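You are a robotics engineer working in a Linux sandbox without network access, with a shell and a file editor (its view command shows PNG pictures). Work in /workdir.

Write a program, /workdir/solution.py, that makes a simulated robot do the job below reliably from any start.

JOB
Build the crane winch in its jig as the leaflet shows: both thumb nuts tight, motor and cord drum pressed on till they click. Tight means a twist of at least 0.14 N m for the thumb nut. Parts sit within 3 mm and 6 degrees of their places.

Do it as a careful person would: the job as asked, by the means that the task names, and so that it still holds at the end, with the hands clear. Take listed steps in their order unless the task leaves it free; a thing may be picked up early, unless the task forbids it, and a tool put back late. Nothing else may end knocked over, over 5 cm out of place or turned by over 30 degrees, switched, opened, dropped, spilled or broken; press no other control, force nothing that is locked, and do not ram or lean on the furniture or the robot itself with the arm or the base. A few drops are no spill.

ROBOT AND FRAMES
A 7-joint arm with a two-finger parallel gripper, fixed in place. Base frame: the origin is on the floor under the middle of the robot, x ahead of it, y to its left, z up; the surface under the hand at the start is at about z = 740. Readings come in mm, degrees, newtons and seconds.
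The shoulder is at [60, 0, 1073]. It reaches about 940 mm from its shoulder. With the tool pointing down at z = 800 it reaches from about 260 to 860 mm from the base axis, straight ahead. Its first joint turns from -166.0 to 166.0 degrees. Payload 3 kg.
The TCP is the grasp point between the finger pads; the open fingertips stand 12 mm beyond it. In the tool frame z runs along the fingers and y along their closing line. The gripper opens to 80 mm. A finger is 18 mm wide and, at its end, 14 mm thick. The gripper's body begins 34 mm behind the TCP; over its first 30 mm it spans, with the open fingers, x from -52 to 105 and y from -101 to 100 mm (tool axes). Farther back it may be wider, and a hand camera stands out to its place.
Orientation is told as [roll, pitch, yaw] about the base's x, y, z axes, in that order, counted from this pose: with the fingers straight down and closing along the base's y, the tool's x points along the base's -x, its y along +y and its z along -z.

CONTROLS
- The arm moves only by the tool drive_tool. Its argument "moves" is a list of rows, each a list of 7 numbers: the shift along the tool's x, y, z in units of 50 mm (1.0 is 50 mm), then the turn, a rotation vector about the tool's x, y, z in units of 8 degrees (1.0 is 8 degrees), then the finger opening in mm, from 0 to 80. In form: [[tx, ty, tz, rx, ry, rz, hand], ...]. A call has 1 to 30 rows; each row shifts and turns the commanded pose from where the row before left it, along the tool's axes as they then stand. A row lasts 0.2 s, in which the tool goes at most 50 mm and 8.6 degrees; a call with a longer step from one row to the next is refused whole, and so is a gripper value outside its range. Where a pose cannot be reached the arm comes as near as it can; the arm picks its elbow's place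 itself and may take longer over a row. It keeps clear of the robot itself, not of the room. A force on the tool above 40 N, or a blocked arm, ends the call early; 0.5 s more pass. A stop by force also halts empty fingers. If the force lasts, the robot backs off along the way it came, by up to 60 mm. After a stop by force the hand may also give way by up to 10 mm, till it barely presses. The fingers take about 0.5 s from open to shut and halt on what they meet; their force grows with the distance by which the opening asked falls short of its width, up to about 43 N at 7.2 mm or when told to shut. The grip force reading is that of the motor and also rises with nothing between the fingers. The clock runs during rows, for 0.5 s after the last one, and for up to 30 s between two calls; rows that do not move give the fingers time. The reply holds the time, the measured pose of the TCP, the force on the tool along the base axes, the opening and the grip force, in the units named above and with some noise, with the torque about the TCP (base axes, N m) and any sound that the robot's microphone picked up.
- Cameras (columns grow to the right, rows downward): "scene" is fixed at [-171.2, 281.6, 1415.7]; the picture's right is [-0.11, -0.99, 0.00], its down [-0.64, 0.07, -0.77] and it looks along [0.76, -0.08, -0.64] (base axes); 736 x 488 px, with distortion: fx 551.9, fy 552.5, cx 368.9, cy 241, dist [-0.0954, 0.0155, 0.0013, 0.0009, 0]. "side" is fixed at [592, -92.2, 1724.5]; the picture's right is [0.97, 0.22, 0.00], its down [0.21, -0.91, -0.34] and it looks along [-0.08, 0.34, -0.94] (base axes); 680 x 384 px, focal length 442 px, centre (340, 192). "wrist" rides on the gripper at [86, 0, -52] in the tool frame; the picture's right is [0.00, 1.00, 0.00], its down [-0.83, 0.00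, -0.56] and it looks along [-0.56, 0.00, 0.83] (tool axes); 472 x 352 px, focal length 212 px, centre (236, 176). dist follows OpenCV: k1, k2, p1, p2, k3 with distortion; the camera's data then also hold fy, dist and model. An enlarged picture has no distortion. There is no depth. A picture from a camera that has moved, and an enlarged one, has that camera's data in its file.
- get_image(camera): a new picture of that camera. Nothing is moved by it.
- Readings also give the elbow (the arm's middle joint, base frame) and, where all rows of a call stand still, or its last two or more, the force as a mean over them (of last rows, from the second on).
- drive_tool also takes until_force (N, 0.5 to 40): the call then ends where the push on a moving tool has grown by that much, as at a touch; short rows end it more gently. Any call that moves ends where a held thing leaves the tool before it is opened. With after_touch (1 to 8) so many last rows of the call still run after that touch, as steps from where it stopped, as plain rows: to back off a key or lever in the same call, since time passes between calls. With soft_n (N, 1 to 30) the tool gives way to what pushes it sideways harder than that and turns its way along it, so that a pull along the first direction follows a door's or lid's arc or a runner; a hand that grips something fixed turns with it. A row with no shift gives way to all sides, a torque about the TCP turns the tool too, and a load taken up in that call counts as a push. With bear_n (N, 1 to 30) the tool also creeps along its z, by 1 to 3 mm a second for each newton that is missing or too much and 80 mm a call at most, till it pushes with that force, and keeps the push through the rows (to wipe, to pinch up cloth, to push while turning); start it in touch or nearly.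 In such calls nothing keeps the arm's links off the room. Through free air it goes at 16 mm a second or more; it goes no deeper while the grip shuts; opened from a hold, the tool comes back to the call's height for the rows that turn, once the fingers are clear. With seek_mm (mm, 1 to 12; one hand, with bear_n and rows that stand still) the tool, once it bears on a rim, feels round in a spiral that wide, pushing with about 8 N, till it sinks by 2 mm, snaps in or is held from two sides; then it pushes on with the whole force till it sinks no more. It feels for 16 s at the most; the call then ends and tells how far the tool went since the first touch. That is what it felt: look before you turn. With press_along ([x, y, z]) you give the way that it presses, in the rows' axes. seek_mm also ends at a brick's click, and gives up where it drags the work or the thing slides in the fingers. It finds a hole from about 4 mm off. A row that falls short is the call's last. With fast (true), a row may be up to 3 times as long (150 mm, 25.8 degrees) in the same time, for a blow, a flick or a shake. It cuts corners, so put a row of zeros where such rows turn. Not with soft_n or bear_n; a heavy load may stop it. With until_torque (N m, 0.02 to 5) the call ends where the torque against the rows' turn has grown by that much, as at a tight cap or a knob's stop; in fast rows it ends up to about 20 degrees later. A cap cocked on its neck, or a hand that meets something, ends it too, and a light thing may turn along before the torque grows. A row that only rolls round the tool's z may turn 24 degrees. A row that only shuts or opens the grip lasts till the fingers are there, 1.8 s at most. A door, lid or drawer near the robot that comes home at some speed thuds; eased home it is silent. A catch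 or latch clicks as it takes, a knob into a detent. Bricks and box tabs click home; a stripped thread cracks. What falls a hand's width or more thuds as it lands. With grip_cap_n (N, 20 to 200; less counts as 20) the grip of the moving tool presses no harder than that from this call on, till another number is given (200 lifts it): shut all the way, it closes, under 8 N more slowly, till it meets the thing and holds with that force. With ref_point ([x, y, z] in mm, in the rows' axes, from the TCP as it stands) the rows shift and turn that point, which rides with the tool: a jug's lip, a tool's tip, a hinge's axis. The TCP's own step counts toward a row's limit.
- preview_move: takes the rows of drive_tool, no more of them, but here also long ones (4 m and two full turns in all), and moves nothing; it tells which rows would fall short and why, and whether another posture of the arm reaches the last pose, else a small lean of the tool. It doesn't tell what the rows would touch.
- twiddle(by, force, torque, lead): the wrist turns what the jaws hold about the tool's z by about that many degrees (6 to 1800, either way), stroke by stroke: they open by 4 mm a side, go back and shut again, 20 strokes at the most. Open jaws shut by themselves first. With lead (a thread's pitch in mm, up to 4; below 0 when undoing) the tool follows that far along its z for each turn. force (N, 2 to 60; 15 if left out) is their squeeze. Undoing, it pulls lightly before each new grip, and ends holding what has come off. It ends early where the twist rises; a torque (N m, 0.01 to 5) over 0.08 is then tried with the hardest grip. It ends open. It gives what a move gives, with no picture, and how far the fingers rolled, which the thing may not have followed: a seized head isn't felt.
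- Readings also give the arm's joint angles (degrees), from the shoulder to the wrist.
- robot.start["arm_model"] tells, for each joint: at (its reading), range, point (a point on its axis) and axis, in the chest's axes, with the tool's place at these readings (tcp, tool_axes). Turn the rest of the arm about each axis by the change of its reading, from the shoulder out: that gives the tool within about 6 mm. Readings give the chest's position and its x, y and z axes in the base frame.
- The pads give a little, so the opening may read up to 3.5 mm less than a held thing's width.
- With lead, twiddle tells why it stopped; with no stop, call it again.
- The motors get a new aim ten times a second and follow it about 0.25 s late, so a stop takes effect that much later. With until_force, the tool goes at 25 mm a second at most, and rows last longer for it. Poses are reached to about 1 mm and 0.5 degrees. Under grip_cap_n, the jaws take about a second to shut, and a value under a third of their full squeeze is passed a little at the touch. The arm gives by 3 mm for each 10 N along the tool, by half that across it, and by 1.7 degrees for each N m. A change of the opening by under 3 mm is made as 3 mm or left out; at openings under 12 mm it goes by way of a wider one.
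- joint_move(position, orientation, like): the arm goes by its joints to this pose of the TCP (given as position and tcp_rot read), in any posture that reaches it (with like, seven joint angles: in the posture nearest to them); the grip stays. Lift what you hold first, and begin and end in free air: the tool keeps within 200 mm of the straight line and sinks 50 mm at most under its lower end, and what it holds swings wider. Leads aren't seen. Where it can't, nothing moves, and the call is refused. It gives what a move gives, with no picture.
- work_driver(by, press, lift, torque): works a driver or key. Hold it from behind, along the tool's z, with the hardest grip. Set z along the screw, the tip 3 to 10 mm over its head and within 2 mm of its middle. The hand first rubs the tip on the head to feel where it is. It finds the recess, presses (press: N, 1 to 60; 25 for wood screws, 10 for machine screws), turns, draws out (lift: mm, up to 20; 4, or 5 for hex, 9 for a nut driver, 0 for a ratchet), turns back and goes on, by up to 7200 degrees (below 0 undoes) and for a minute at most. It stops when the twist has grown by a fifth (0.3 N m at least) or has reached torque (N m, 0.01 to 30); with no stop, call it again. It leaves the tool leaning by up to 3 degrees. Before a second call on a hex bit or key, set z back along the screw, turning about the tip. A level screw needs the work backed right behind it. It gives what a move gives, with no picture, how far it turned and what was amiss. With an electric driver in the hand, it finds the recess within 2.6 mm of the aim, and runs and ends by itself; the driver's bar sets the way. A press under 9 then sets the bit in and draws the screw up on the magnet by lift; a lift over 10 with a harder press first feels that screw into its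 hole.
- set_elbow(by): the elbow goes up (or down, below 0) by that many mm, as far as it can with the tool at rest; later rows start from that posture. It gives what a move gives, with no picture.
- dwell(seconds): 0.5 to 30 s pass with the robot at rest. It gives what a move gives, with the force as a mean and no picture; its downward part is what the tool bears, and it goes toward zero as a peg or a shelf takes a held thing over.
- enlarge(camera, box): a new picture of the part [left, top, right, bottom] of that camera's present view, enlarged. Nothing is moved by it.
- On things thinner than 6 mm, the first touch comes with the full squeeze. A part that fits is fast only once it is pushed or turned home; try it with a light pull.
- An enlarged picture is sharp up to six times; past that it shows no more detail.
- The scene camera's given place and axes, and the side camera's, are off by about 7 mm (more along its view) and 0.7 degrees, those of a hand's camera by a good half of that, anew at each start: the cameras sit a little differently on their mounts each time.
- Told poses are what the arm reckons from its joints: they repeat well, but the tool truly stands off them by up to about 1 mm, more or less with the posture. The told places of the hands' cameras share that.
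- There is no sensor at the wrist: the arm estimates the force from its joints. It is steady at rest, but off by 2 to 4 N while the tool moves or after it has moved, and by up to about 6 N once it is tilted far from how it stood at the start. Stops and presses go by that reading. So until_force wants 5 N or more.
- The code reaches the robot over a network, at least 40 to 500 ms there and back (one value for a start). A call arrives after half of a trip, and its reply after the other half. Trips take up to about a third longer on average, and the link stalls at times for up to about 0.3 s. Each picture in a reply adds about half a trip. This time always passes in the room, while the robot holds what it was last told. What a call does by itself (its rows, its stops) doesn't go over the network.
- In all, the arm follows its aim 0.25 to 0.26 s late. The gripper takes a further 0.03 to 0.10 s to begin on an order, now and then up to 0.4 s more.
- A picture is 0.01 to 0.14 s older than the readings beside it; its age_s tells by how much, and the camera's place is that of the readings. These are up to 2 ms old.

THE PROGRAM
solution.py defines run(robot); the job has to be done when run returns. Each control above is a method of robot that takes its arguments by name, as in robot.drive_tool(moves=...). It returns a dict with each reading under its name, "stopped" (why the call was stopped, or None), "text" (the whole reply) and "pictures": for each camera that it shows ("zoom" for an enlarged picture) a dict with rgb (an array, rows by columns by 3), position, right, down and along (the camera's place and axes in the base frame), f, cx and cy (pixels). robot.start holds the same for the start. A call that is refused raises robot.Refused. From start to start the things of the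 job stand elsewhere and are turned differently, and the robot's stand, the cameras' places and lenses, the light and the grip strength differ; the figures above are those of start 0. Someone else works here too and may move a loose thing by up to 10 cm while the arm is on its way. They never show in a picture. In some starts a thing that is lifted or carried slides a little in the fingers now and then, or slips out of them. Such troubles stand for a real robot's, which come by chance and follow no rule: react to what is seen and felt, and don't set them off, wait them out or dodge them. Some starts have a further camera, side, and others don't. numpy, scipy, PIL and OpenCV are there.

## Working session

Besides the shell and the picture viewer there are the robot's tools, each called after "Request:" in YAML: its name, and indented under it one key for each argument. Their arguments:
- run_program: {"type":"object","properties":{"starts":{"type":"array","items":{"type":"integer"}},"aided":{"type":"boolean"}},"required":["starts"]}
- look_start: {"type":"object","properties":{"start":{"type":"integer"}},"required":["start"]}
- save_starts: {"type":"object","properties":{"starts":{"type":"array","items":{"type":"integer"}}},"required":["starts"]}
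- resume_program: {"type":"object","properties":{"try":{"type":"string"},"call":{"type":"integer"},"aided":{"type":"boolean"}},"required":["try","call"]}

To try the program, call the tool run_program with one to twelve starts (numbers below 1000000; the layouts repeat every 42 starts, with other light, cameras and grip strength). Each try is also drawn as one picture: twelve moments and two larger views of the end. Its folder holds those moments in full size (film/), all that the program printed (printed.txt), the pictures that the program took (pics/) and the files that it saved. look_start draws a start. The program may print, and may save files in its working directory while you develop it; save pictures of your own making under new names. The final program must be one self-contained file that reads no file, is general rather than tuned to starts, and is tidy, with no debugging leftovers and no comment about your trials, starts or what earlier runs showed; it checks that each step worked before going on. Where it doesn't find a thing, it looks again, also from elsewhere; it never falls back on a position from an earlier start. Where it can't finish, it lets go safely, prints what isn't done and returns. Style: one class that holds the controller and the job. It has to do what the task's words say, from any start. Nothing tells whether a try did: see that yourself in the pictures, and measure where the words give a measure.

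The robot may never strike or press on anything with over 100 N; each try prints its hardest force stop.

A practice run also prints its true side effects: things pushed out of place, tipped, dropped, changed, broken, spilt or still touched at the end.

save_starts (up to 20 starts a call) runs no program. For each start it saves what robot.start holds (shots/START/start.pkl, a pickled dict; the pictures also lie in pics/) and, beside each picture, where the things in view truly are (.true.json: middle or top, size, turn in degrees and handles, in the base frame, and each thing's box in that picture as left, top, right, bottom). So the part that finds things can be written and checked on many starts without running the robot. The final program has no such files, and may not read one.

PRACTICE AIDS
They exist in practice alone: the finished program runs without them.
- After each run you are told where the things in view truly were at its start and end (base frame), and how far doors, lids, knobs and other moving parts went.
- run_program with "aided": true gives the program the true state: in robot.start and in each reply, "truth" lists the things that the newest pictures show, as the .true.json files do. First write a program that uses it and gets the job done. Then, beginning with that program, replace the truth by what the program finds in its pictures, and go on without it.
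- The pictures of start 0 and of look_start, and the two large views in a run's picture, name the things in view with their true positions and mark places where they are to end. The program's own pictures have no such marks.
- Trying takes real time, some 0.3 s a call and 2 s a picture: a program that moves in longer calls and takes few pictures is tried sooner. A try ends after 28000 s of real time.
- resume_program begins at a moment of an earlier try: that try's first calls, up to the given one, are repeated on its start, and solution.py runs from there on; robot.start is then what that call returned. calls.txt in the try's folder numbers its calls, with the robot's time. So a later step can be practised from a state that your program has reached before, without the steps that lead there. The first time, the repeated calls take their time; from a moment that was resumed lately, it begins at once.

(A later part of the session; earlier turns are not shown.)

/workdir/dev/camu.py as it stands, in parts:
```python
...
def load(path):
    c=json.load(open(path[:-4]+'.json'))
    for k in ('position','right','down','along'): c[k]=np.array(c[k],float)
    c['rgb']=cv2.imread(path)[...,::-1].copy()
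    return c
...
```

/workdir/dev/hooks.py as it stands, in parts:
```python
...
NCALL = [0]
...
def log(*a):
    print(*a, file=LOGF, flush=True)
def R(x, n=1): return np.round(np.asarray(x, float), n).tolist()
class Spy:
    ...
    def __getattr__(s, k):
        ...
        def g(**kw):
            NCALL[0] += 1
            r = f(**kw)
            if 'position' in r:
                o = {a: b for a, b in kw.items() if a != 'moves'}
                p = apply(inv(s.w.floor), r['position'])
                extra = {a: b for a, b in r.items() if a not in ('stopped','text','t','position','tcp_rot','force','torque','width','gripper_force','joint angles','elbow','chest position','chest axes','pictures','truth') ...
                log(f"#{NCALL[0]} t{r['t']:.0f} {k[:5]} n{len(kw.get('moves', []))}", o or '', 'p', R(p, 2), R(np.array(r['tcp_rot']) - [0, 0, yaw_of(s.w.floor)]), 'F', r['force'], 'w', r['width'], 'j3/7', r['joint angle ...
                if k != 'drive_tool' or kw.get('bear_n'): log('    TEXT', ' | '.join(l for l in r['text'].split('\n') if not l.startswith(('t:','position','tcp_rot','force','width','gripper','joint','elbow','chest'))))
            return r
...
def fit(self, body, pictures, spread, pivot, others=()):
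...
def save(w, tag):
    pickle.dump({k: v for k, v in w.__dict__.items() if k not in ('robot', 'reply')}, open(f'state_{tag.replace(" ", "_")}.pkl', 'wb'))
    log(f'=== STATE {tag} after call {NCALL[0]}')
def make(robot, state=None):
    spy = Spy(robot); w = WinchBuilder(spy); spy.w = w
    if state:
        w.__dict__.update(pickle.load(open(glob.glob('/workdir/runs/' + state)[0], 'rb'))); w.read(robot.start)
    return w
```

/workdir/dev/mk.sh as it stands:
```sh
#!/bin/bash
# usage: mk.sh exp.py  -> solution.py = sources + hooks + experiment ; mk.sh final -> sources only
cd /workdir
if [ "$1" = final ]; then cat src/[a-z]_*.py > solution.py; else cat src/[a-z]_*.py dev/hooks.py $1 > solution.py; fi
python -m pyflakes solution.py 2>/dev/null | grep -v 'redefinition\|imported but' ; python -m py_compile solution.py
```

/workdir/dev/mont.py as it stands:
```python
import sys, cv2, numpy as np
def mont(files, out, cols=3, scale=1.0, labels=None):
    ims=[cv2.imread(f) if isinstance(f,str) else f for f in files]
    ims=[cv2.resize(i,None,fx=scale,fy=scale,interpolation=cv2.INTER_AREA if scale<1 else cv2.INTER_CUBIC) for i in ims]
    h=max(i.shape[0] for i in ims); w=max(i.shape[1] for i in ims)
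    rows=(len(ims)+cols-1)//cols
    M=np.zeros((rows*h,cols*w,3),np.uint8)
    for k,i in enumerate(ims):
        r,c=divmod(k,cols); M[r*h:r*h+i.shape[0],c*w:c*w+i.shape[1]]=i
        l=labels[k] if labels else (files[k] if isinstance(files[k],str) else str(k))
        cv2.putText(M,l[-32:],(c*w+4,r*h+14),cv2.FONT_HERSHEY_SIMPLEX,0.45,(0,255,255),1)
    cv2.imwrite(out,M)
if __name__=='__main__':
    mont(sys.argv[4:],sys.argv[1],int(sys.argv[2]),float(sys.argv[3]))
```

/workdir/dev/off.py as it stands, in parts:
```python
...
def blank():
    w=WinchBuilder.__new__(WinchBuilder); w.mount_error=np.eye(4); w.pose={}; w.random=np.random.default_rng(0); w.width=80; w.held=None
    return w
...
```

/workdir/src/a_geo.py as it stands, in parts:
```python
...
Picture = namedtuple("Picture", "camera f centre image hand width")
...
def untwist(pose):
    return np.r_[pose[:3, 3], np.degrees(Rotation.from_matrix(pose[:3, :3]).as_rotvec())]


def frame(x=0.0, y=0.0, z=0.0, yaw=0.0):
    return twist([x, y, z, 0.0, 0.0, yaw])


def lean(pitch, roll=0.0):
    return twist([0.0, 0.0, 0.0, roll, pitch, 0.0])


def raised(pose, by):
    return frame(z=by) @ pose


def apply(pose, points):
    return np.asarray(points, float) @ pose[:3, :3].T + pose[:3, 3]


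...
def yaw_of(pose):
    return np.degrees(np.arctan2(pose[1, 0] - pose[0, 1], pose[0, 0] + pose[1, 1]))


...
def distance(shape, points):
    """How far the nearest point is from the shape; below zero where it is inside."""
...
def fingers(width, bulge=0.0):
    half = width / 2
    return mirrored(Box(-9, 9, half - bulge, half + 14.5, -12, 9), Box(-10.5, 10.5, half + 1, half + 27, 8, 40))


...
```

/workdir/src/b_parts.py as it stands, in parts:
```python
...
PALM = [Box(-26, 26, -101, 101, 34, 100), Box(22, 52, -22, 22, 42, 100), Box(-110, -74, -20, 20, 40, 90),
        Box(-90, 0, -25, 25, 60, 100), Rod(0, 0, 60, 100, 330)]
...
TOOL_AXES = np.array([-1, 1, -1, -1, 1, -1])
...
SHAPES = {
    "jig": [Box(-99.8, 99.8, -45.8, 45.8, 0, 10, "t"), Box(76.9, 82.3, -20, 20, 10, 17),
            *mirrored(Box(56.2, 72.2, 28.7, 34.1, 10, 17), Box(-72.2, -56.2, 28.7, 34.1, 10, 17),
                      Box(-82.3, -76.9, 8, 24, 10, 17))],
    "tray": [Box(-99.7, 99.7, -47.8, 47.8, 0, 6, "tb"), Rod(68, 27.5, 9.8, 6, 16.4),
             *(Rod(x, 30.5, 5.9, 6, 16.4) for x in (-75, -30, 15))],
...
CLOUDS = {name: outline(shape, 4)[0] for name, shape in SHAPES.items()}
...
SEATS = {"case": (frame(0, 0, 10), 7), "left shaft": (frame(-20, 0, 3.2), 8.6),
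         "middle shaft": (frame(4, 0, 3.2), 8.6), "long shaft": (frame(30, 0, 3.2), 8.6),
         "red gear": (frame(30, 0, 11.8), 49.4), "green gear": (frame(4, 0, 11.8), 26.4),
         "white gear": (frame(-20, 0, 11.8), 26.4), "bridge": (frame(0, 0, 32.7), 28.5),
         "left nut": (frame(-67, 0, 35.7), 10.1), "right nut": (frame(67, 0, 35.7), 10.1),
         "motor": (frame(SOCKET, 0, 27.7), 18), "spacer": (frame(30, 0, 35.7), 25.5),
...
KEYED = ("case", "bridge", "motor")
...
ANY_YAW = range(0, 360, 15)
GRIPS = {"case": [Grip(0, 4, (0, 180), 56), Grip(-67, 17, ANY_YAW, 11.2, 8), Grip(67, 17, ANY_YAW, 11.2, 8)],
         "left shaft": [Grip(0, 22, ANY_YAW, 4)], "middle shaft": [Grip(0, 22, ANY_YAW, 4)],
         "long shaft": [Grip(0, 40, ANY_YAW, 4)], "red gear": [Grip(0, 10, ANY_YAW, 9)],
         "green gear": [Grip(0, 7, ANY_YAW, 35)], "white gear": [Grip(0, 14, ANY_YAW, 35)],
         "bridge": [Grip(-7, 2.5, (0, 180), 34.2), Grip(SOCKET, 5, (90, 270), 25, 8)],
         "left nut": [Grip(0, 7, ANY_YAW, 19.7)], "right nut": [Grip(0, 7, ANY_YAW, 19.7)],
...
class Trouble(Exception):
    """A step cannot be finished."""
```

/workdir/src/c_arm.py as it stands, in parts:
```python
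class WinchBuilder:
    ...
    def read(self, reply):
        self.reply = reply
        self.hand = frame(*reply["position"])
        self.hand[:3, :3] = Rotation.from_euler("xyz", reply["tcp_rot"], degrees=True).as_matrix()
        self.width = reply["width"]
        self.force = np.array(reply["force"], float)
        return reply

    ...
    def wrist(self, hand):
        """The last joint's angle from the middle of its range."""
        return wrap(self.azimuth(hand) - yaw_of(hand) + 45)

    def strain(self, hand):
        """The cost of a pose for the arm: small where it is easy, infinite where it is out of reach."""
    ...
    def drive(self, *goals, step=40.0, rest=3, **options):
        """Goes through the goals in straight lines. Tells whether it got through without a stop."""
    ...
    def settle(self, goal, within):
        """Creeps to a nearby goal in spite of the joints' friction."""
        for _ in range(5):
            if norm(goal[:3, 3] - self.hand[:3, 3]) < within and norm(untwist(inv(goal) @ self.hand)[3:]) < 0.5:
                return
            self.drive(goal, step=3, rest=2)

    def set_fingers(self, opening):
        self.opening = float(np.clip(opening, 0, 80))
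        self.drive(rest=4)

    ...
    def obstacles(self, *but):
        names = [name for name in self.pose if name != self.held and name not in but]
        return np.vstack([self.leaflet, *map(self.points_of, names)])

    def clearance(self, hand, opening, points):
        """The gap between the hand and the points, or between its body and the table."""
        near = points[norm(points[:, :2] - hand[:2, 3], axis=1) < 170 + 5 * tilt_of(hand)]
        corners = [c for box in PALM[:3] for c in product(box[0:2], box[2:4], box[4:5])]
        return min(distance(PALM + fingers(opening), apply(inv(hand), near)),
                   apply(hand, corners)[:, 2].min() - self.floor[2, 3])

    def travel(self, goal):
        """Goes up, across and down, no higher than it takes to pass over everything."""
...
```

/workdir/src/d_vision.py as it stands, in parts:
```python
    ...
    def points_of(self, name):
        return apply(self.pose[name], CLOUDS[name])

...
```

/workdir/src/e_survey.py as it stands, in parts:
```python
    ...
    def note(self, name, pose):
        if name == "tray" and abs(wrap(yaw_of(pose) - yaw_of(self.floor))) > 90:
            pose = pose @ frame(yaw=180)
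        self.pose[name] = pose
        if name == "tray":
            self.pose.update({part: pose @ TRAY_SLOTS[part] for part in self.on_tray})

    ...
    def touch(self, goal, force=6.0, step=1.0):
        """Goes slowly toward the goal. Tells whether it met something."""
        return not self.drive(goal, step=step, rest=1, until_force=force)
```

```bash
cd /workdir/src && grep -o 'stopped in row 10.*' ../runs/009_start7/log.txt | cut -c1-400; cat > f_handle.py <<'EOF'
    def scenery(self, names, but=()):
        return [(SHAPES[name], self.pose[name]) for name in names if name not in but and name != self.held]

    def locate(self, name, slack):
        """Measures a resting thing that is within some mm of its noted place. Tells whether it is there."""
        if name in self.on_tray and slack > 2:
            group, pose = ["tray", *self.on_tray], self.pose["tray"]
            picture = self.picture(self.points_of("tray"))
            motion, support = self.fit(self.scenery(group), [picture], (slack, slack, 0.7, 0, 0, slack / 2), pose)
            if support < 0.3:
                return False
            self.note("tray", motion @ pose)
            slack = 1
        pose, fits = self.pose[name], []
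        picture = self.picture(self.points_of(name))
        others = self.scenery(["tray", *self.on_tray] * (name in self.on_tray), but=[name])
        for turn in (0, 180) if name in ("case", "bridge") and slack > 2 else (0,):
            start = pose @ frame(yaw=turn)
            spread = (slack, slack, 0.5, 0, 0, slack * (name in KEYED))
            motion, support = self.fit([(SHAPES[name], start)], [picture], spread, start, others)
            fits.append((support, motion @ start))
        support, pose = max(fits, key=lambda f: f[0])
        if support < 0.3:
            return False
        self.pose[name] = pose
        return True

    # ------------------------------------------------------------------ picking up

    def seat(self, name):
        return self.pose["jig" if name == "case" else "case"] @ SEATS[name][0]

    def cheapest(self, options, points, lift):
        """Of the options (cost, hand, opening, ...) the one that costs least with strain and crowding added."""
        options = [(cost + self.strain(hand) + self.strain(raised(hand, lift)) / 2
                    + abs(self.wrist(hand) - self.wrist(self.hand)) / 300, hand, *more) for cost, hand, *more in options]
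        best = (np.inf,)
        for cost, hand, opening, *more in sorted(options, key=lambda option: option[0]):
            if cost >= best[0]:
                break
            gap = self.clearance(hand, opening, points)
            cost += (max(10 - gap, 0) / 3) ** 2 if gap > 1.5 else np.inf
            if cost < best[0]:
                best = (cost, hand, opening, *more)
        return best

    def choose_seating(self, name, in_hand):
        """The cost and the part's pose for the best way to seat a part that is held so."""
        seat, width = self.seat(name), max(grip.width for grip in GRIPS[name])
        options = []
        for yaw in (0,) if name in KEYED else ANY_YAW:
            pose = seat if name in KEYED else seat @ frame(yaw=yaw + yaw_of(in_hand))
            options.append((0.5 * np.cos(np.radians(yaw)) ** 2, pose @ inv(in_hand), width + 6, pose))
        best = self.cheapest(options, self.obstacles(name), 40)
        return best[0], best[-1]

    def choose_grip(self, name):
        """The hand's pose, its opening and the width held, for the best grip on a resting part."""
        pose, options, seating = self.pose[name], [], {}
        for grip in GRIPS[name]:
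            for yaw, pitch in product(grip.yaws, (0, 10, -10, 20, 30, 40)):
                tip = grip.tip + 9 * abs(np.sin(np.radians(pitch)))
                hold = frame(grip.x, 0, tip, yaw) @ lean(pitch) @ frame(z=12)
                if distance(PALM, apply(inv(hold), CLOUDS[name])) < 3:
                    continue
                key = (grip, yaw * (name in KEYED), pitch)
                if key not in seating:
                    seating[key] = self.choose_seating(name, inv(hold))[0]
                for extra, play in ((0, 16), (1, 9)):
                    cost = grip.cost + seating[key] + extra + 1.5 * bool(pitch) + (pitch / 20) ** 2
                    options.append((cost, pose @ hold, grip.width + play, grip.width))
        best = self.cheapest(options, self.obstacles(name), 40)
        if best[0] == np.inf:
            raise Trouble(f"the hand cannot get at the {name}")
        return best[1:]

    def approach(self, name):
        """Brings the open hand over a part and measures it there. Returns the grip to take."""
        measured = False
        for _ in range(8):
            grasp, opening, width = self.choose_grip(name)
            above = raised(grasp, self.points_of(name)[:, 2].max() + 40 - grasp[2, 3])
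            if measured and (np.abs(untwist(inv(above) @ self.hand)) < 12).all():
                return grasp, opening, width
            self.opening = opening
            self.travel(above)
            measured = self.locate(name, 5)
            if not measured:
                self.search(name)
        raise Trouble(f"the {name} was not found")

    def search(self, name):
        raise Trouble(f"the {name} was not found")

    def check_hold(self, picture, slack=1.0):
        """Measures how the part lies in the fingers. Tells whether it is still there."""
        spread = (1.5 * slack, 0.7, 0.7 * slack, 0.3, 1.5 * slack, 0.5)
        pose = picture.hand @ self.in_hand
        motion, support = self.fit([(SHAPES[self.held], pose)], [picture], spread, picture.hand)
        if support > 0.25:
            self.in_hand = inv(picture.hand) @ motion @ pose
        return support > 0.25

    def pick(self, name):
        grasp, self.opening, width = self.approach(name)
        hold = inv(self.pose[name]) @ grasp
        self.drive(raised(grasp, 22), step=15)
        self.drive(grasp, step=5, until_force=10)
        self.locate(name, 1)
        self.settle(self.pose[name] @ hold, 0.6)
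        self.set_fingers(0)
        self.held, self.in_hand = name, inv(self.hand) @ self.pose[name]
        self.check_hold(self.picture(self.points_of(name)))
        self.drive(raised(self.hand, 22), step=4)
        if name in self.on_tray:
            self.on_tray.remove(name)

    # ------------------------------------------------------------------ setting in place

    def held_points(self):
        return apply(self.hand @ self.in_hand, CLOUDS[self.held])

    def sight(self, name, slack):
        """Measures both the held part and what takes it."""
        base = "jig" if name == "case" else "case"
        wide = self.picture(self.points_of(base))
        near = self.picture(np.vstack([self.held_points(), raised(self.seat(name), SEATS[name][1] - 8)[:3, 3]]))
        self.check_hold(near, slack)
        others = [(SHAPES[name], near.hand @ self.in_hand), *self.scenery(self.built, but=[base])]
        motion, support = self.fit(self.scenery([base]), [near, wide], (1, 1, 0.7, 0.1, 0.1, 0.5), self.pose[base], others)
        if support > 0.25:
            for part in self.built or [base]:
                self.pose[part] = motion @ self.pose[part]

    def line_up(self, name):
        """Brings the held part to just over its seat."""
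        entry = SEATS[name][1]
        turn = inv(self.seat(name)) @ self.choose_seating(name, self.in_hand)[1]
        self.travel(raised(self.seat(name) @ turn, entry + 12) @ inv(self.in_hand))
        self.sight(name, 2)
        self.drive(raised(self.seat(name) @ turn, entry + 2.5) @ inv(self.in_hand), step=4)
        self.sight(name, 0.5)
        self.settle(raised(self.seat(name) @ turn, entry + 2) @ inv(self.in_hand), 0.25)
        return self.seat(name) @ turn

    def let_go(self):
        name, self.held = self.held, None
        self.pose[name] = self.hand @ self.in_hand
        self.set_fingers(self.width + 8)
        self.drive(raised(self.hand, 45), step=12)

EOF
cat > ../dev/x.py <<'EOF'
def verify(w,name):
    pose=w.seat(name); pic=w.picture(apply(pose,CLOUDS[name]))
    m,q=w.fit([(SHAPES[name],pose)],[pic],(1,1,2,1,1,1*(name in KEYED)),pose,w.scenery(w.built))
    w.pose[name]=m@pose if name=='case' else pose; w.built.append(name)
def run(robot):
    w=make(robot,'009_start7/state_survey.pkl'); NCALL[0]=20
    for name in list(SEATS)[:4]:
        w.pick(name)
        seat=w.line_up(name)
        log('  ERR',R(untwist(inv(seat)@w.hand@w.in_hand),2),'inhand',R(untwist(w.in_hand),2))
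        save(w,'over '+name)
        t=w.touch(raised(seat,-4)@inv(w.in_hand))
        log('  ERR',t,R(untwist(inv(seat)@w.hand@w.in_hand),2))
        w.sight(name,1)
        log('  ERR',R(untwist(inv(w.seat(name))@w.hand@w.in_hand),2))
        w.let_go(); verify(w,name); save(w,name)
EOF
cd .. && dev/mk.sh dev/x.py; sed -i "s/'chest axes','pictures','truth')/'chest axes','pictures','truth','mean force',\"joints allow a turn about the tool's z of\")/; s/r\['stopped'\] or ''/(r['stopped'] or '')[:70]/" dev/hooks.py; dev/mk.sh dev/x.py
```

```text
stopped in row 10: the force on the tool changed by as much as was asked; the commanded pose now lies on the row's line, as far along as the tool got {"joints allow a turn about the tool's z of": [180.0, -220.0], 'stopped in row 10': "the force on the tool changed by as much as was asked; the commanded pose now lies on the row's line, as far along as the tool got"}
```

Request:
resume_program:
  try: "009_start7"
  call: 20

```text
start 7: the program ran to its end; ended at 192 s after 111 calls; force stops 0; side effects: none; picture: runs/010_start7/film.png
truly, at the start (base frame, mm): winch case middle [85.0, 537.0, 763.0], turned -27.0 degrees; long shaft middle [493.0, 589.0, 775.0], turned -168.0 degrees; short shaft middle [537.0, 598.0, 763.0], turned -168.0 degrees; short shaft middle [581.0, 608.0, 763.0], turned -168.0 degrees; red gear middle [577.0, 556.0, 756.0], turned -168.0 degrees; green gear middle [641.0, 569.0, 756.0], turned -168.0 degrees; white gear middle [514.0, 542.0, 756.0], turned -168.0 degrees; bridge plate middle [91.0, 356.0, 746.0], turned 17.0 degrees; spacer middle [261.0, 286.0, 744.0], turned 25.0 degrees; thumb nut middle [397.0, 415.0, 747.0], turned -114.0 degrees; thumb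 nut middle [387.0, 294.0, 747.0], turned -129.0 degrees; winch motor middle [634.0, 616.0, 766.0], turned 12.0 degrees; cord drum middle [303.0, 378.0, 752.0], turned -99.0 degrees; centre column middle [-200.0, 517.0, 801.0], turned 0.0 degrees; top knob middle [-215.0, 362.0, 755.0], turned 0.0 degrees; collar middle [-205.0, 432.0, 744.0], turned 180.0 degrees
truly, at the end (base frame, mm): winch case middle [325.0, 517.0, 773.0], turned 0.0 degrees; long shaft middle [360.0, 516.0, 782.0], turned -165.0 degrees; short shaft middle [335.0, 517.0, 770.0], turned -165.0 degrees; short shaft middle [310.0, 517.0, 770.0], turned -151.0 degrees; red gear middle [576.0, 556.0, 756.0], turned -168.0 degrees; green gear middle [640.0, 570.0, 756.0], turned -168.0 degrees; white gear middle [513.0, 543.0, 756.0], turned -168.0 degrees; bridge plate middle [91.0, 356.0, 746.0], turned 17.0 degrees; spacer middle [261.0, 286.0, 744.0], turned 25.0 degrees; thumb nut middle [397.0, 415.0, 747.0], turned -114.0 degrees; thumb nut middle [387.0, 294.0, 747.0], turned -129.0 degrees; winch motor middle [633.0, 616.0, 766.0], turned 12.0 degrees; cord drum middle [303.0, 378.0, 752.0], turned -99.0 degrees; gear stand middle [572.0, 576.0, 749.0], turned 12.0 degrees; leaflet middle [219.0, 773.0, 873.0], turned -1.0 degrees
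```

```bash
cd /workdir; cat runs/010_start7/log.txt | sed 's/j3\/7.*stopped in/STOP/; s/ j3\/7.*//; s/, /,/g' | cut -c1-150
```

```text
#21 t45 drive n12  p [-241.58,17.32,86.0] [0.0,-0.2,152.2] F [-1.0,-0.3,0.8] w 72.0
   fit1 case q=0.65 d [-2.26,-0.32,0.03,0.0,-0.0,1.1] at [-239.85,17.22,0.03] 153.1 tilt 0.0
   fit2 case q=0.80 d [2.27,0.31,0.04,-0.0,0.0,1.1] at [-239.85,17.21,0.04] -26.9 tilt 0.0
#23 t48 drive n8  p [-239.78,17.52,38.0] [0.1,-0.1,153.2] F [0.0,-1.2,1.4] w 72.0
#24 t50 drive n9 {'until_force': 10} p [-240.18,16.82,15.7] [0.0,0.3,153.1] F [-0.4,-1.8,0.7] w 72.0
   fit3 case q=0.81 d [-0.13,0.15,0.08,-0.0,0.0,0.07] at [-239.9,17.4,0.13] -26.8 tilt 0.0
#26 t52 drive n4  p [-240.08,17.32,16.0] [-0.1,-0.1,153.1] F [0.1,-2.2,0.9] w 72.0
#27 t54 drive n4  p [-239.98,17.22,15.9] [-0.1,-0.1,153.1] F [0.1,-2.0,0.9] w 55.2
   fit4 case q=0.81 d [-0.24,0.1,0.15,0.02,-0.08,-0.13] at [-239.75,17.71,0.2] -26.9 tilt 0.1
#29 t57 drive n10  p [-239.78,17.32,38.3] [-0.1,-0.1,153.1] F [0.0,-1.4,0.2] w 55.2
#30 t60 drive n16  p [-0.45,-0.26,44.4] [-0.1,0.2,179.9] F [0.2,-0.4,0.7] w 55.2
   fit5 case q=0.78 d [0.05,-0.01,-0.04,-0.0,-0.02,0.01] at [-0.25,0.22,28.48] -0.2 tilt 0.2
   fit6 jig q=0.95 d [0.34,0.55,0.14,0.01,0.01,0.06] at [0.34,0.55,0.14] 0.1 tilt 0.0
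#33 t63 drive n7  p [0.24,1.34,35.8] [-0.3,-0.3,-179.6] F [-0.5,-1.6,-1.2] w 55.2
   fit7 case q=0.79 d [-0.0,-0.0,-0.03,0.03,-0.0,-0.03] at [0.37,1.82,20.07] 0.3 tilt 0.3
   fit8 jig q=0.89 d [0.27,-0.1,0.08,0.04,-0.08,0.03] at [0.61,0.45,0.22] 0.1 tilt 0.1
#36 t65 drive n4  p [0.35,-0.66,35.1] [0.0,0.1,179.9] F [0.0,-0.3,-0.6] w 55.2
#37 t66 drive n4  p [0.35,0.84,34.4] [0.0,0.1,-179.6] F [-0.4,-1.1,-0.2] w 55.2
#38 t68 drive n4  p [0.45,0.84,34.5] [0.0,0.1,-179.6] F [-0.5,-1.1,-0.2] w 55.2
#39 t69 drive n4  p [0.35,-0.56,35.7] [-0.7,0.1,179.9] F [0.4,-0.3,-0.1] w 55.2
#40 t71 drive n4  p [0.25,0.94,34.4] [0.0,0.1,179.9] F [0.1,0.1,0.3] w 55.2
  ERR [-0.13,0.58,8.48,-0.2,-0.03,-0.26] inhand [-0.19,-0.07,-15.7,-0.01,-0.23,179.93]
=== STATE over case after call 40
#41 t74 drive n15 {'until_force': 6.0} p [0.35,0.34,26.1] [-0.1,0.0,-179.9] F [-0.4,-1.1,1.1] w 55.2 STOP row 12': "the force on the tool changed by a
  ERR True [-0.06,-0.0,0.18,-0.1,0.07,-0.06]
   fit9 case q=0.76 d [-0.03,0.01,0.07,0.0,0.0,0.01] at [0.55,1.0,10.01] 0.0 tilt 0.1
   fit10 jig q=0.82 d [-0.21,0.07,-0.38,-0.02,-0.01,-0.04] at [0.39,0.52,-0.16] 0.0 tilt 0.1
  ERR [0.18,-0.09,0.63,-0.08,0.08,-0.01]
#44 t76 drive n4  p [0.35,0.44,26.1] [-0.1,0.0,-179.9] F [-0.3,-0.5,0.6] w 63.2
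#45 t78 drive n8  p [0.15,0.34,70.3] [-0.1,0.0,-179.9] F [-0.8,-0.2,0.3] w 63.2
   fit11 case q=0.83 d [0.2,0.64,-0.0,-0.11,0.13,-0.02] at [0.58,1.15,9.84] 0.0 tilt 0.1
=== STATE case after call 46
#47 t82 drive n13  p [246.29,89.37,82.1] [-0.1,10.2,-153.0] F [0.1,-0.6,1.5] w 19.9
   fit12 tray+left shaft+middle shaft+long shaft+ q=0.51 d [4.14,2.29,0.31,0.0,-0.0,0.47] at [243.57,59.1,0.31] 12.5 tilt 0.0
   fit13 left shaft q=0.71 d [-0.02,-0.34,0.03,0.0,-0.0,-0.0] at [251.69,91.78,6.34] 12.5 tilt 0.0
#50 t84 drive n6  p [247.49,89.97,64.5] [-0.2,20.0,-152.5] F [1.2,-2.1,0.8] w 19.9
#51 t86 drive n9 {'until_force': 10} p [248.29,89.17,43.4] [-0.2,20.0,-152.5] F [0.6,-2.1,0.3] w 19.9
   fit14 left shaft q=0.62 d [-0.72,0.09,0.15,-0.0,-0.0,-0.0] at [250.96,91.71,6.49] 12.5 tilt 0.0
#53 t88 drive n4  p [247.59,90.07,42.2] [0.3,20.1,-152.3] F [1.2,-2.7,1.1] w 19.9
#54 t89 drive n4  p [247.69,89.97,43.3] [0.3,20.1,-152.3] F [0.6,-3.1,0.8] w 19.9
#55 t91 drive n4  p [246.79,89.47,42.2] [-0.2,20.0,-152.5] F [-0.1,-2.3,0.8] w 19.9
#56 t92 drive n4  p [247.69,89.77,43.5] [-0.2,19.7,-152.8] F [0.1,0.0,0.9] w 19.9
#57 t94 drive n4  p [247.09,90.47,42.5] [-0.2,19.7,-152.8] F [1.0,-0.8,1.0] w 19.9
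#58 t95 drive n4  p [247.49,90.17,42.7] [0.4,19.8,-152.6] F [0.9,-1.3,1.0] w 2.9
   fit15 left shaft q=0.24 d [1.47,-0.07,0.18,-0.0,-0.96,-0.0] at [248.52,91.15,5.62] 12.4 tilt 0.9
#60 t98 drive n10  p [246.59,90.37,64.2] [0.3,19.8,-152.6] F [-0.5,-0.4,-0.3] w 2.9
#61 t103 drive n22  p [-21.95,-2.3,68.8] [0.2,20.0,-134.9] F [-1.7,-1.5,0.8] w 2.9
   fit16 left shaft q=0.00 d [0.0,-0.0,0.0,-0.0,-0.0,-0.0] at [-19.68,0.85,32.37] 30.2 tilt 0.2
   fit17 case q=0.74 d [-1.19,-0.32,0.31,0.04,0.01,-0.06] at [-0.6,0.83,10.15] -0.0 tilt 0.1
#64 t106 drive n7  p [-22.65,-1.7,60.8] [0.7,19.9,-134.7] F [0.0,-1.6,1.7] w 2.9
   fit18 left shaft q=0.65 d [-0.78,-0.07,-0.19,0.04,0.58,0.05] at [-19.52,1.91,24.48] 30.3 tilt 0.7
   fit19 case q=0.72 d [0.0,-0.04,0.04,0.03,0.01,0.03] at [-0.6,0.79,10.18] 0.0 tilt 0.1
#67 t108 drive n4  p [-24.35,-2.0,60.1] [0.1,19.1,-135.3] F [0.1,-1.5,2.1] w 2.9
#68 t109 drive n4  p [-24.45,-2.1,60.0] [0.2,19.1,-134.8] F [0.0,-1.4,0.9] w 2.9
#69 t110 drive n4  p [-23.45,-3.0,60.2] [0.2,19.1,-135.3] F [-1.2,-0.8,0.8] w 2.9
#70 t112 drive n4  p [-24.45,-2.3,60.1] [0.5,19.0,-134.8] F [0.0,-1.2,1.0] w 2.9
#71 t113 drive n4  p [-23.75,-1.6,60.0] [0.5,19.0,-134.8] F [-0.2,-0.5,0.5] w 2.9
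  ERR [0.42,0.42,10.43,-0.23,0.1,0.13] inhand [7.57,-0.05,-35.63,-27.67,-3.12,163.03]
=== STATE over left shaft after call 71
#72 t116 drive n17 {'until_force': 6.0} p [-23.95,-2.6,49.7] [0.2,19.4,-134.8] F [0.1,-1.1,0.9] w 2.9 STOP row 13': "the force on the tool changed by 
  ERR True [-0.05,-0.1,0.17,0.14,-0.21,0.23]
   fit20 left shaft q=0.55 d [3.56,0.03,0.78,0.02,-2.57,0.02] at [-24.29,-3.1,12.81] 30.3 tilt 2.4
   fit21 case q=0.71 d [-0.18,-0.58,0.11,0.03,0.01,-0.0] at [-0.78,0.21,10.29] 0.0 tilt 0.1
  ERR [-3.48,-3.28,-0.57,-1.16,2.07,30.37]
#75 t118 drive n4  p [-23.95,-2.6,49.7] [0.2,19.4,-134.9] F [-0.1,-1.2,0.6] w 10.9
#76 t121 drive n8  p [-23.55,-2.9,94.1] [0.2,19.4,-134.8] F [0.1,-0.5,0.9] w 10.9
   fit22 left shaft q=0.56 d [-0.35,0.23,0.2,0.06,-0.09,-0.0] at [-21.12,0.44,13.72] 0.0 tilt 0.1
=== STATE left shaft after call 77
#78 t124 drive n13  p [207.31,82.0,81.4] [-0.2,0.0,-152.8] F [-0.7,-0.9,-0.1] w 19.9
   fit23 tray+middle shaft+long shaft+red gear+gr q=0.51 d [-0.41,-0.27,-0.7,0.0,-0.0,-0.12] at [243.23,58.75,-0.39] 12.3 tilt 0.0
   fit24 middle shaft q=0.81 d [0.01,0.14,0.06,-0.0,-0.0,-0.0] at [207.38,82.27,5.67] 12.3 tilt 0.0
#81 t127 drive n6  p [207.31,81.9,61.5] [-0.2,0.0,-152.8] F [-1.0,-1.6,1.1] w 19.9
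#82 t129 drive n9 {'until_force': 10} p [207.3,82.4,39.6] [0.3,0.0,-152.3] F [0.3,-0.3,0.8] w 19.9
   fit25 middle shaft q=0.78 d [-0.52,0.26,0.25,-0.0,-0.0,-0.0] at [206.82,82.42,5.92] 12.3 tilt 0.0
#84 t131 drive n4  p [207.3,82.5,39.6] [0.3,0.0,-152.3] F [0.3,-0.3,0.8] w 3.1
   fit26 middle shaft q=0.37 d [4.45,-0.01,0.98,-0.01,-2.45,0.0] at [201.74,80.12,6.69] 12.3 tilt 2.4
#86 t134 drive n10  p [206.9,82.2,61.9] [0.3,0.0,-152.3] F [0.5,-1.1,0.2] w 3.1
#87 t138 drive n19  p [8.04,3.35,66.6] [0.3,2.5,-150.1] F [0.7,-0.6,1.1] w 3.1
   fit27 middle shaft q=0.96 d [-4.62,0.19,-0.64,0.16,2.08,0.03] at [8.72,3.98,32.94] 14.5 tilt 2.1
   fit28 case q=0.72 d [0.67,0.35,-0.24,0.01,-0.02,-0.1] at [-0.1,0.56,10.05] -0.1 tilt 0.1
#90 t141 drive n7  p [4.25,0.55,58.4] [-0.1,0.4,-150.1] F [0.1,0.3,1.4] w 3.1
   fit29 middle shaft q=0.96 d [-0.12,-0.06,-0.08,0.11,0.06,0.0] at [4.07,1.07,24.56] 14.6 tilt 0.1
   fit30 case q=0.75 d [0.03,0.32,0.02,0.01,0.01,0.05] at [-0.07,0.88,10.07] -0.0 tilt 0.1
#93 t143 drive n4  p [3.54,1.44,57.3] [0.0,-0.1,-150.1] F [-0.5,-1.0,1.1] w 3.1
#94 t144 drive n4  p [4.15,0.65,57.5] [-0.1,0.4,-150.1] F [-0.2,-0.2,0.5] w 3.1
#95 t146 drive n4  p [4.15,0.65,57.5] [-0.1,0.4,-150.1] F [-0.3,-0.2,0.4] w 3.1
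#96 t147 drive n4  p [5.04,1.35,57.3] [-0.1,0.4,-150.1] F [-0.2,0.1,-0.8] w 3.1
#97 t148 drive n4  p [4.05,0.65,57.3] [0.3,0.1,-150.1] F [0.0,-1.7,0.8] w 3.1
  ERR [-0.26,-0.44,10.45,-0.36,0.08,-0.02] inhand [0.4,-0.07,-33.58,-0.46,-0.0,164.68]
=== STATE over middle shaft after call 97
#98 t152 drive n17 {'until_force': 6.0} p [4.05,0.95,46.4] [0.3,0.1,-150.1] F [-0.4,-0.9,2.4] w 3.1 STOP row 13': "the force on the tool changed by as
  ERR True [-0.17,-0.16,-0.45,-0.36,0.08,-0.02]
   fit31 middle shaft q=0.54 d [2.85,-0.14,0.73,-0.03,-1.62,-0.0] at [0.4,-0.61,13.61] 14.6 tilt 1.8
   fit32 case q=0.67 d [0.24,0.32,0.09,0.01,-0.02,0.04] at [0.17,1.2,10.17] -0.0 tilt 0.1
  ERR [-3.74,-2.27,0.2,-0.97,1.56,14.58]
#101 t154 drive n4  p [4.05,0.95,46.5] [0.3,0.1,-150.1] F [-0.3,-0.9,2.2] w 11.1
#102 t156 drive n8  p [4.05,0.85,91.1] [0.3,0.1,-150.1] F [-0.1,0.8,0.5] w 11.1
   fit33 middle shaft q=0.89 d [-0.02,0.05,-0.18,-0.15,0.01,-0.0] at [4.15,1.25,13.19] -0.0 tilt 0.1
=== STATE middle shaft after call 103
#104 t159 drive n11  p [163.12,71.52,103.6] [-0.1,0.0,-152.6] F [-0.2,-0.5,1.5] w 20.1
   fit34 tray+long shaft+red gear+green gear+whit q=0.53 d [-0.31,0.06,-0.25,-0.0,0.0,0.03] at [242.91,58.74,-0.64] 12.4 tilt 0.0
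   fit35 long shaft q=0.70 d [-0.25,0.14,0.11,-0.0,-0.0,-0.0] at [162.85,72.53,5.47] 12.4 tilt 0.0
#107 t161 drive n6  p [163.42,73.02,79.5] [-0.1,0.0,-152.6] F [0.0,-1.0,0.3] w 20.1
#108 t164 drive n9 {'until_force': 10} p [162.62,73.22,58.2] [-0.1,0.0,-152.6] F [-1.4,-0.3,2.1] w 20.1
   fit36 long shaft q=0.71 d [-0.61,0.03,0.45,-0.0,-0.0,0.0] at [162.25,72.42,5.91] 12.4 tilt 0.0
#110 t165 drive n4  p [162.12,71.82,57.0] [-0.1,0.0,-152.6] F [0.2,-0.5,2.0] w 20.1
#111 t167 drive n4  p [161.92,72.52,58.1] [-0.1,0.0,-152.6] F [-0.2,-1.1,0.9] w 20.1
#112 t168 drive n4  p [162.62,72.82,58.2] [0.0,0.0,-152.6] F [0.5,-1.8,1.5] w 3.1
   fit37 long shaft q=0.60 d [1.65,-0.05,0.56,-0.16,-1.68,-0.0] at [159.33,71.52,6.46] 12.4 tilt 1.7
#114 t171 drive n10  p [162.32,73.02,80.7] [-0.1,0.0,-152.6] F [-1.0,-0.5,-0.2] w 3.1
#115 t174 drive n12  p [32.24,2.49,85.4] [0.4,1.6,-150.1] F [0.6,-0.3,1.0] w 3.1
   fit38 long shaft q=0.95 d [-2.65,-0.13,-0.3,0.15,1.33,0.01] at [33.72,3.3,33.16] 14.8 tilt 1.3
   fit39 case q=0.78 d [-0.0,-0.01,-0.2,0.01,-0.04,0.02] at [0.16,1.19,9.97] 0.0 tilt 0.1
#118 t177 drive n7  p [29.15,0.99,76.6] [0.1,0.4,-150.2] F [-0.3,-0.7,1.3] w 3.1
   fit40 long shaft q=0.95 d [-0.19,-0.02,-0.01,0.03,0.08,0.0] at [30.0,1.37,24.37] 14.8 tilt 0.2
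   fit41 case q=0.79 d [0.14,-0.09,0.15,0.02,0.01,0.01] at [0.3,1.11,10.12] 0.0 tilt 0.1
#121 t179 drive n4  p [30.05,0.79,75.5] [-0.4,0.3,-149.7] F [-0.8,-0.7,0.3] w 3.1
#122 t180 drive n4  p [30.05,0.89,76.6] [0.1,0.4,-150.2] F [-0.8,-0.4,0.9] w 3.1
#123 t181 drive n4  p [29.35,0.39,75.3] [-0.4,0.3,-150.2] F [0.6,-0.6,0.7] w 3.1
#124 t183 drive n4  p [30.05,1.09,76.3] [0.1,0.4,-149.7] F [0.9,-1.0,0.7] w 3.1
#125 t184 drive n4  p [29.75,0.49,76.3] [-0.4,0.3,-150.2] F [-0.2,-1.3,0.3] w 3.1
  ERR [-0.12,0.09,10.93,0.29,0.06,-0.21] inhand [-0.42,0.0,-52.08,-0.38,-0.09,164.99]
=== STATE over long shaft after call 125
#126 t187 drive n17 {'until_force': 6.0} p [29.95,0.39,65.4] [0.1,0.4,-149.7] F [-0.1,-0.5,0.1] w 3.1 STOP row 13': "the force on the tool changed by 
  ERR True [0.25,-0.49,0.03,-0.17,-0.17,0.29]
   fit42 long shaft q=0.77 d [1.93,-0.11,0.81,0.01,-2.39,0.0] at [27.33,-0.91,13.8] 15.3 tilt 2.3
   fit43 case q=0.74 d [0.55,-0.03,-0.13,0.0,-0.01,-0.06] at [0.86,1.08,9.99] -0.0 tilt 0.1
  ERR [-3.79,-2.34,0.96,-1.08,2.03,15.33]
#129 t190 drive n4  p [29.95,0.39,65.5] [0.1,0.3,-149.7] F [0.0,-0.5,-0.2] w 11.1
#130 t192 drive n8  p [29.55,0.19,109.9] [0.1,0.3,-149.7] F [-0.1,-0.7,0.5] w 11.1
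   fit44 long shaft q=0.89 d [-0.34,-0.36,1.33,0.91,0.15,-0.0] at [30.52,0.69,14.51] -0.0 tilt 1.0
=== STATE long shaft after call 131
```

```bash
cd /workdir && cat > dev/lg.sh <<'EOF'
#!/bin/bash
# compact log view: lg.sh RUN [grep-pattern]
f=$(ls -d /workdir/runs/$1*/ | head -1)log.txt
cat $f | sed 's/j3\/7.*stopped in/STOP/; s/ j3\/7[^a-z{]*//; s/, /,/g; s/: the force on the tool changed.*//; s/drive //' | grep -E "${2:-.}" | cut -c1-${3:-150}
EOF
chmod +x dev/lg.sh; python - <<'EOF'
s=open('/workdir/src/f_handle.py').read()
s=s.replace('''        self.check_hold(self.picture(self.points_of(name)))
        self.drive(raised(self.hand, 22), step=4)
''','''        self.drive(raised(self.hand, 25), step=4)
        self.check_hold(self.picture(self.held_points()))
''').replace("@ inv(self.in_hand), 0.25)","@ inv(self.in_hand), 0.45)").replace("@ hold, 0.6)","@ hold, 0.9)")
open('/workdir/src/f_handle.py','w').write(s)
EOF
cat > dev/x.py <<'EOF'
def verify(w,name):
    pose=w.seat(name); pic=w.picture(apply(pose,CLOUDS[name]))
    m,q=w.fit([(SHAPES[name],pose)],[pic],(1,1,2,1,1,1*(name in KEYED)),pose,w.scenery(w.built))
    w.pose[name]=m@pose if name=='case' else pose; w.built.append(name)
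def run(robot):
    w=make(robot,'010_start7/state_long_shaft.pkl'); NCALL[0]=131
    for name in list(SEATS)[4:8]:
        w.pick(name)
        seat=w.line_up(name)
        log('  ERR',R(untwist(inv(seat)@w.hand@w.in_hand),2),'inhand',R(untwist(w.in_hand),2))
        save(w,'over '+name)
        t=w.touch(raised(seat,-4)@inv(w.in_hand))
        e=untwist(inv(seat)@w.hand@w.in_hand); log('  ERR',t,R(e,2))
        if e[2]>2:
            w.read(w.robot.drive_tool(moves=[[0,0,0,0,0,0,0]]*3,bear_n=8,seek_mm=3,press_along=list(map(float,-w.hand[2,:3]*TOOL_AXES[:3]))))
            e=untwist(inv(seat)@w.hand@w.in_hand); log('  ERR',t,R(e,2))
            if e[2]>2:
                t=w.touch(raised(w.hand,-e[2]-4))
                e=untwist(inv(seat)@w.hand@w.in_hand); log('  ERR',t,R(e,2))
                if e[2]>2: return
        w.let_go(); verify(w,name); save(w,name)
EOF
dev/mk.sh dev/x.py
```

```text
(no output)
```

Request:
resume_program:
  try: "010_start7"
  call: 131

```text
start 7: the program ran to its end; ended at 241 s after 23 calls; force stops 0; side effects: wi gear red is still touched; picture: runs/011_start7/film.png
truly, at the start (base frame, mm): winch case middle [85.0, 537.0, 763.0], turned -27.0 degrees; long shaft middle [493.0, 589.0, 775.0], turned -168.0 degrees; short shaft middle [537.0, 598.0, 763.0], turned -168.0 degrees; short shaft middle [581.0, 608.0, 763.0], turned -168.0 degrees; red gear middle [577.0, 556.0, 756.0], turned -168.0 degrees; green gear middle [641.0, 569.0, 756.0], turned -168.0 degrees; white gear middle [514.0, 542.0, 756.0], turned -168.0 degrees; bridge plate middle [91.0, 356.0, 746.0], turned 17.0 degrees; spacer middle [261.0, 286.0, 744.0], turned 25.0 degrees; thumb nut middle [397.0, 415.0, 747.0],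 turned -114.0 degrees; thumb nut middle [387.0, 294.0, 747.0], turned -129.0 degrees; winch motor middle [634.0, 616.0, 766.0], turned 12.0 degrees; cord drum middle [303.0, 378.0, 752.0], turned -99.0 degrees; centre column middle [-200.0, 517.0, 801.0], turned 0.0 degrees; top knob middle [-215.0, 362.0, 755.0], turned 0.0 degrees; collar middle [-205.0, 432.0, 744.0], turned 180.0 degrees
truly, at the end (base frame, mm): winch case middle [325.0, 517.0, 773.0], turned 0.0 degrees; long shaft middle [361.0, 519.0, 782.0], turned -167.0 degrees; short shaft middle [335.0, 518.0, 770.0], turned -165.0 degrees; short shaft middle [310.0, 517.0, 770.0], turned -151.0 degrees; red gear middle [364.0, 522.0, 821.0], turned -150.0 degrees; green gear middle [640.0, 570.0, 756.0], turned -168.0 degrees; white gear middle [512.0, 544.0, 756.0], turned -168.0 degrees; bridge plate middle [91.0, 356.0, 746.0], turned 17.0 degrees; spacer middle [261.0, 286.0, 744.0], turned 25.0 degrees; thumb nut middle [397.0, 415.0, 747.0], turned -114.0 degrees; thumb nut middle [387.0, 294.0, 747.0], turned -129.0 degrees; winch motor middle [633.0, 617.0, 766.0], turned 12.0 degrees; cord drum middle [303.0, 378.0, 752.0], turned -99.0 degrees; gear stand middle [572.0, 576.0, 749.0], turned 12.0 degrees; leaflet middle [219.0, 773.0, 873.0], turned -1.0 degrees
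```

```bash
cd /workdir && dev/lg.sh 011 'fit|ERR|STOP|TEXT|STATE' 200
```

```text
   fit1 tray+red gear+green gear+white gear+moto q=0.45 d [-0.03,0.82,0.46,0.0,0.0,-0.36] at [242.7,59.53,-0.18] 12.0 tilt 0.0
   fit2 red gear q=0.34 d [0.41,0.1,-0.13,-0.0,0.0,0.0] at [247.24,40.15,5.69] 12.0 tilt 0.0
   fit3 red gear q=0.36 d [0.06,0.16,0.17,-0.0,-0.0,0.0] at [247.27,40.32,5.85] 12.0 tilt 0.0
   fit4 red gear q=0.29 d [1.16,0.19,0.47,0.03,0.65,0.0] at [245.79,40.92,31.37] 12.0 tilt 0.7
   fit5 red gear q=0.30 d [0.24,-0.16,-0.2,-0.02,2.22,-0.0] at [30.98,2.25,82.41] 29.7 tilt 2.3
   fit6 case q=0.77 d [0.05,-0.0,-0.26,-0.03,0.0,0.01] at [0.91,1.08,9.73] -0.0 tilt 0.1
   fit7 red gear q=0.34 d [-0.02,0.04,0.02,0.02,0.02,-0.0] at [30.87,1.15,73.22] 29.7 tilt 0.3
   fit8 case q=0.76 d [0.07,0.08,0.02,-0.03,0.0,-0.02] at [0.98,1.16,9.76] -0.1 tilt 0.0
  ERR [0.5,-0.04,51.95,0.14,0.49,0.34] inhand [0.59,-0.11,-21.39,4.86,-0.19,179.85]
=== STATE over red gear after call 151
#152 t222 n30 {'until_force': 6.0} p [33.24,2.2,91.9] [-0.3,-3.6,-149.7] F [-1.1,-0.4,2.1] w 8.0 STOP row 8': "the force on the tool changed by as much as was asked; the commanded pose now lies on the
  ERR True [0.55,0.04,49.05,0.14,0.49,0.34]
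    TEXT mean force: [-0.39,-1.06,8.46] | torque: [0.07,-0.11,0.12] | the tool went since the first touch: [0.2,2.0,-0.1]
  ERR True [2.29,2.23,48.63,0.24,-0.01,-0.87]
#154 t241 n30 {'until_force': 6.0} p [35.44,6.3,91.8] [-0.5,-3.1,-149.9] F [0.1,0.1,3.3] w 8.0 STOP row 5': "the force on the tool changed by as much as was asked; the commanded pose now lies on the r
  ERR True [4.68,2.59,48.93,0.34,-0.01,0.13]
```

```bash
cd /workdir && ls runs | tail -3 && dev/lg.sh 011 '^#1(4[5-9]|5)' 170 && python dev/mont.py dev/m1.png 3 1.15 runs/010_start7/f044.jpg runs/011_start7/f00{3,4,5,7,8}.jpg
```

```text
009_start7
010_start7
011_start7
#147 t214 n4  p [33.34,1.9,94.1] [-0.4,-3.1,-150.2] F [0.3,-1.4,1.5] w 8.0
#148 t215 n4  p [32.44,1.49,93.9] [-0.4,-3.1,-149.7] F [-0.3,-1.7,0.3] w 8.0
#149 t217 n4  p [32.34,1.39,94.7] [0.1,-3.0,-150.2] F [-0.7,-1.0,1.0] w 8.0
#150 t218 n4  p [32.34,2.69,93.7] [0.1,-3.0,-150.2] F [0.6,-1.1,0.1] w 8.0
#151 t220 n4  p [33.24,2.1,94.8] [-0.3,-3.6,-149.7] F [0.4,-1.4,1.5] w 8.0
#152 t222 n30 {'until_force': 6.0} p [33.24,2.2,91.9] [-0.3,-3.6,-149.7] F [-1.1,-0.4,2.1] w 8.0 STOP row 8': "the force on the tool changed by as much as was asked; the 
#153 t239 n3 {'bear_n': 8,'seek_mm': 3,'press_along': [0.06279051952931339,0.005225631852840442,0.9980130477248169]} p [33.54,4.8,91.5] [-0.4,-3.1,-150.9] F [-0.4,-0.7,7.
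#154 t241 n30 {'until_force': 6.0} p [35.44,6.3,91.8] [-0.5,-3.1,-149.9] F [0.1,0.1,3.3] w 8.0 STOP row 5': "the force on the tool changed by as much as was asked; the co
```

View /workdir/dev/m1.png

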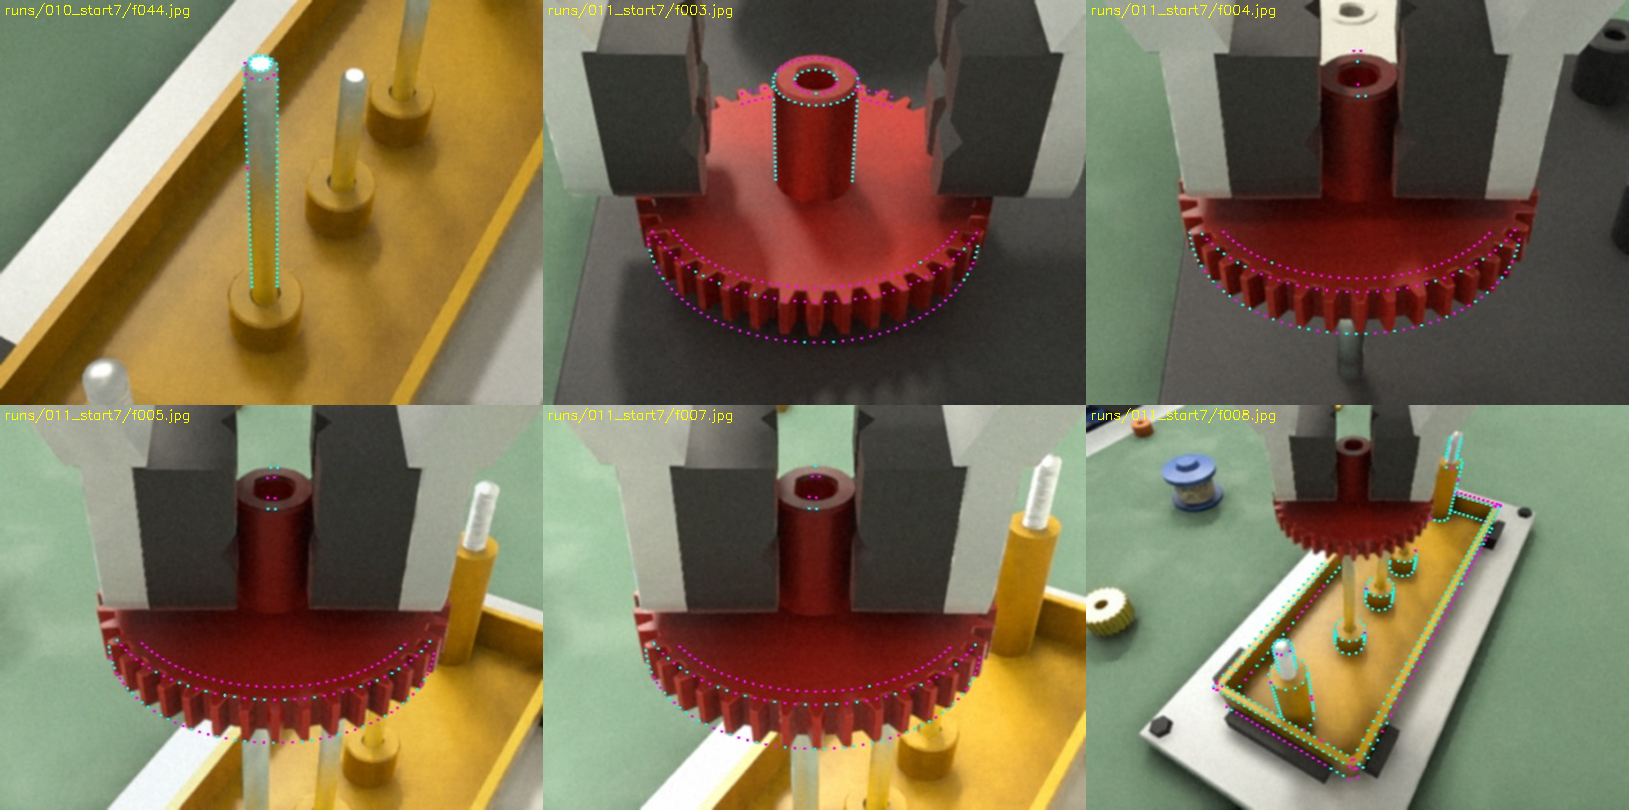

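```bash
cd /workdir && cat >> dev/off.py <<'EOF'
def LF(run,n):
    d=pickle.load(open(glob.glob(f'/workdir/runs/{run}*/f{n:03d}.pkl')[0],'rb'))
    mk=lambda L:[([globals()[x[0]](*x[1:]) for x in s],p) for s,p in L]
    d['body'],d['others']=mk(d['body']),mk(d['others'])
    d['pictures']=[Picture(*p)._replace(image=cv2.imdecode(p[3],1).astype('f4')) for p in d['pictures']]
    w=blank(); w.mount_error=d['mount']; w.floor=d['floor']
    return w,d
EOF
cat > dev/x.py <<'EOF'
def run(robot):
    w=make(robot,'010_start7/state_long_shaft.pkl'); NCALL[0]=131
    w.opening=80
    for name in ('red gear','green gear','white gear','motor'):
        P=w.pose[name]
        for yaw,pitch,dx,z in ((180,30,10,62),(150,30,45,75),(90,0,0,50),(0,0,-10,45)):
            H=w.floor@frame(*apply(inv(w.floor),P[:3,3]),yaw)@frame(dx,0,z)@lean(pitch)
            if w.strain(H)==np.inf or w.clearance(H,80,w.obstacles())<4: continue
            w.travel(H)
            pic=w.picture(w.points_of(name))
            w.fit([(SHAPES[name],P)],[pic],(2,2,.5,0,0,0),P,w.scenery(['tray',*w.on_tray],but=[name]))
EOF
dev/mk.sh dev/x.py
```

```text
(no output)
```

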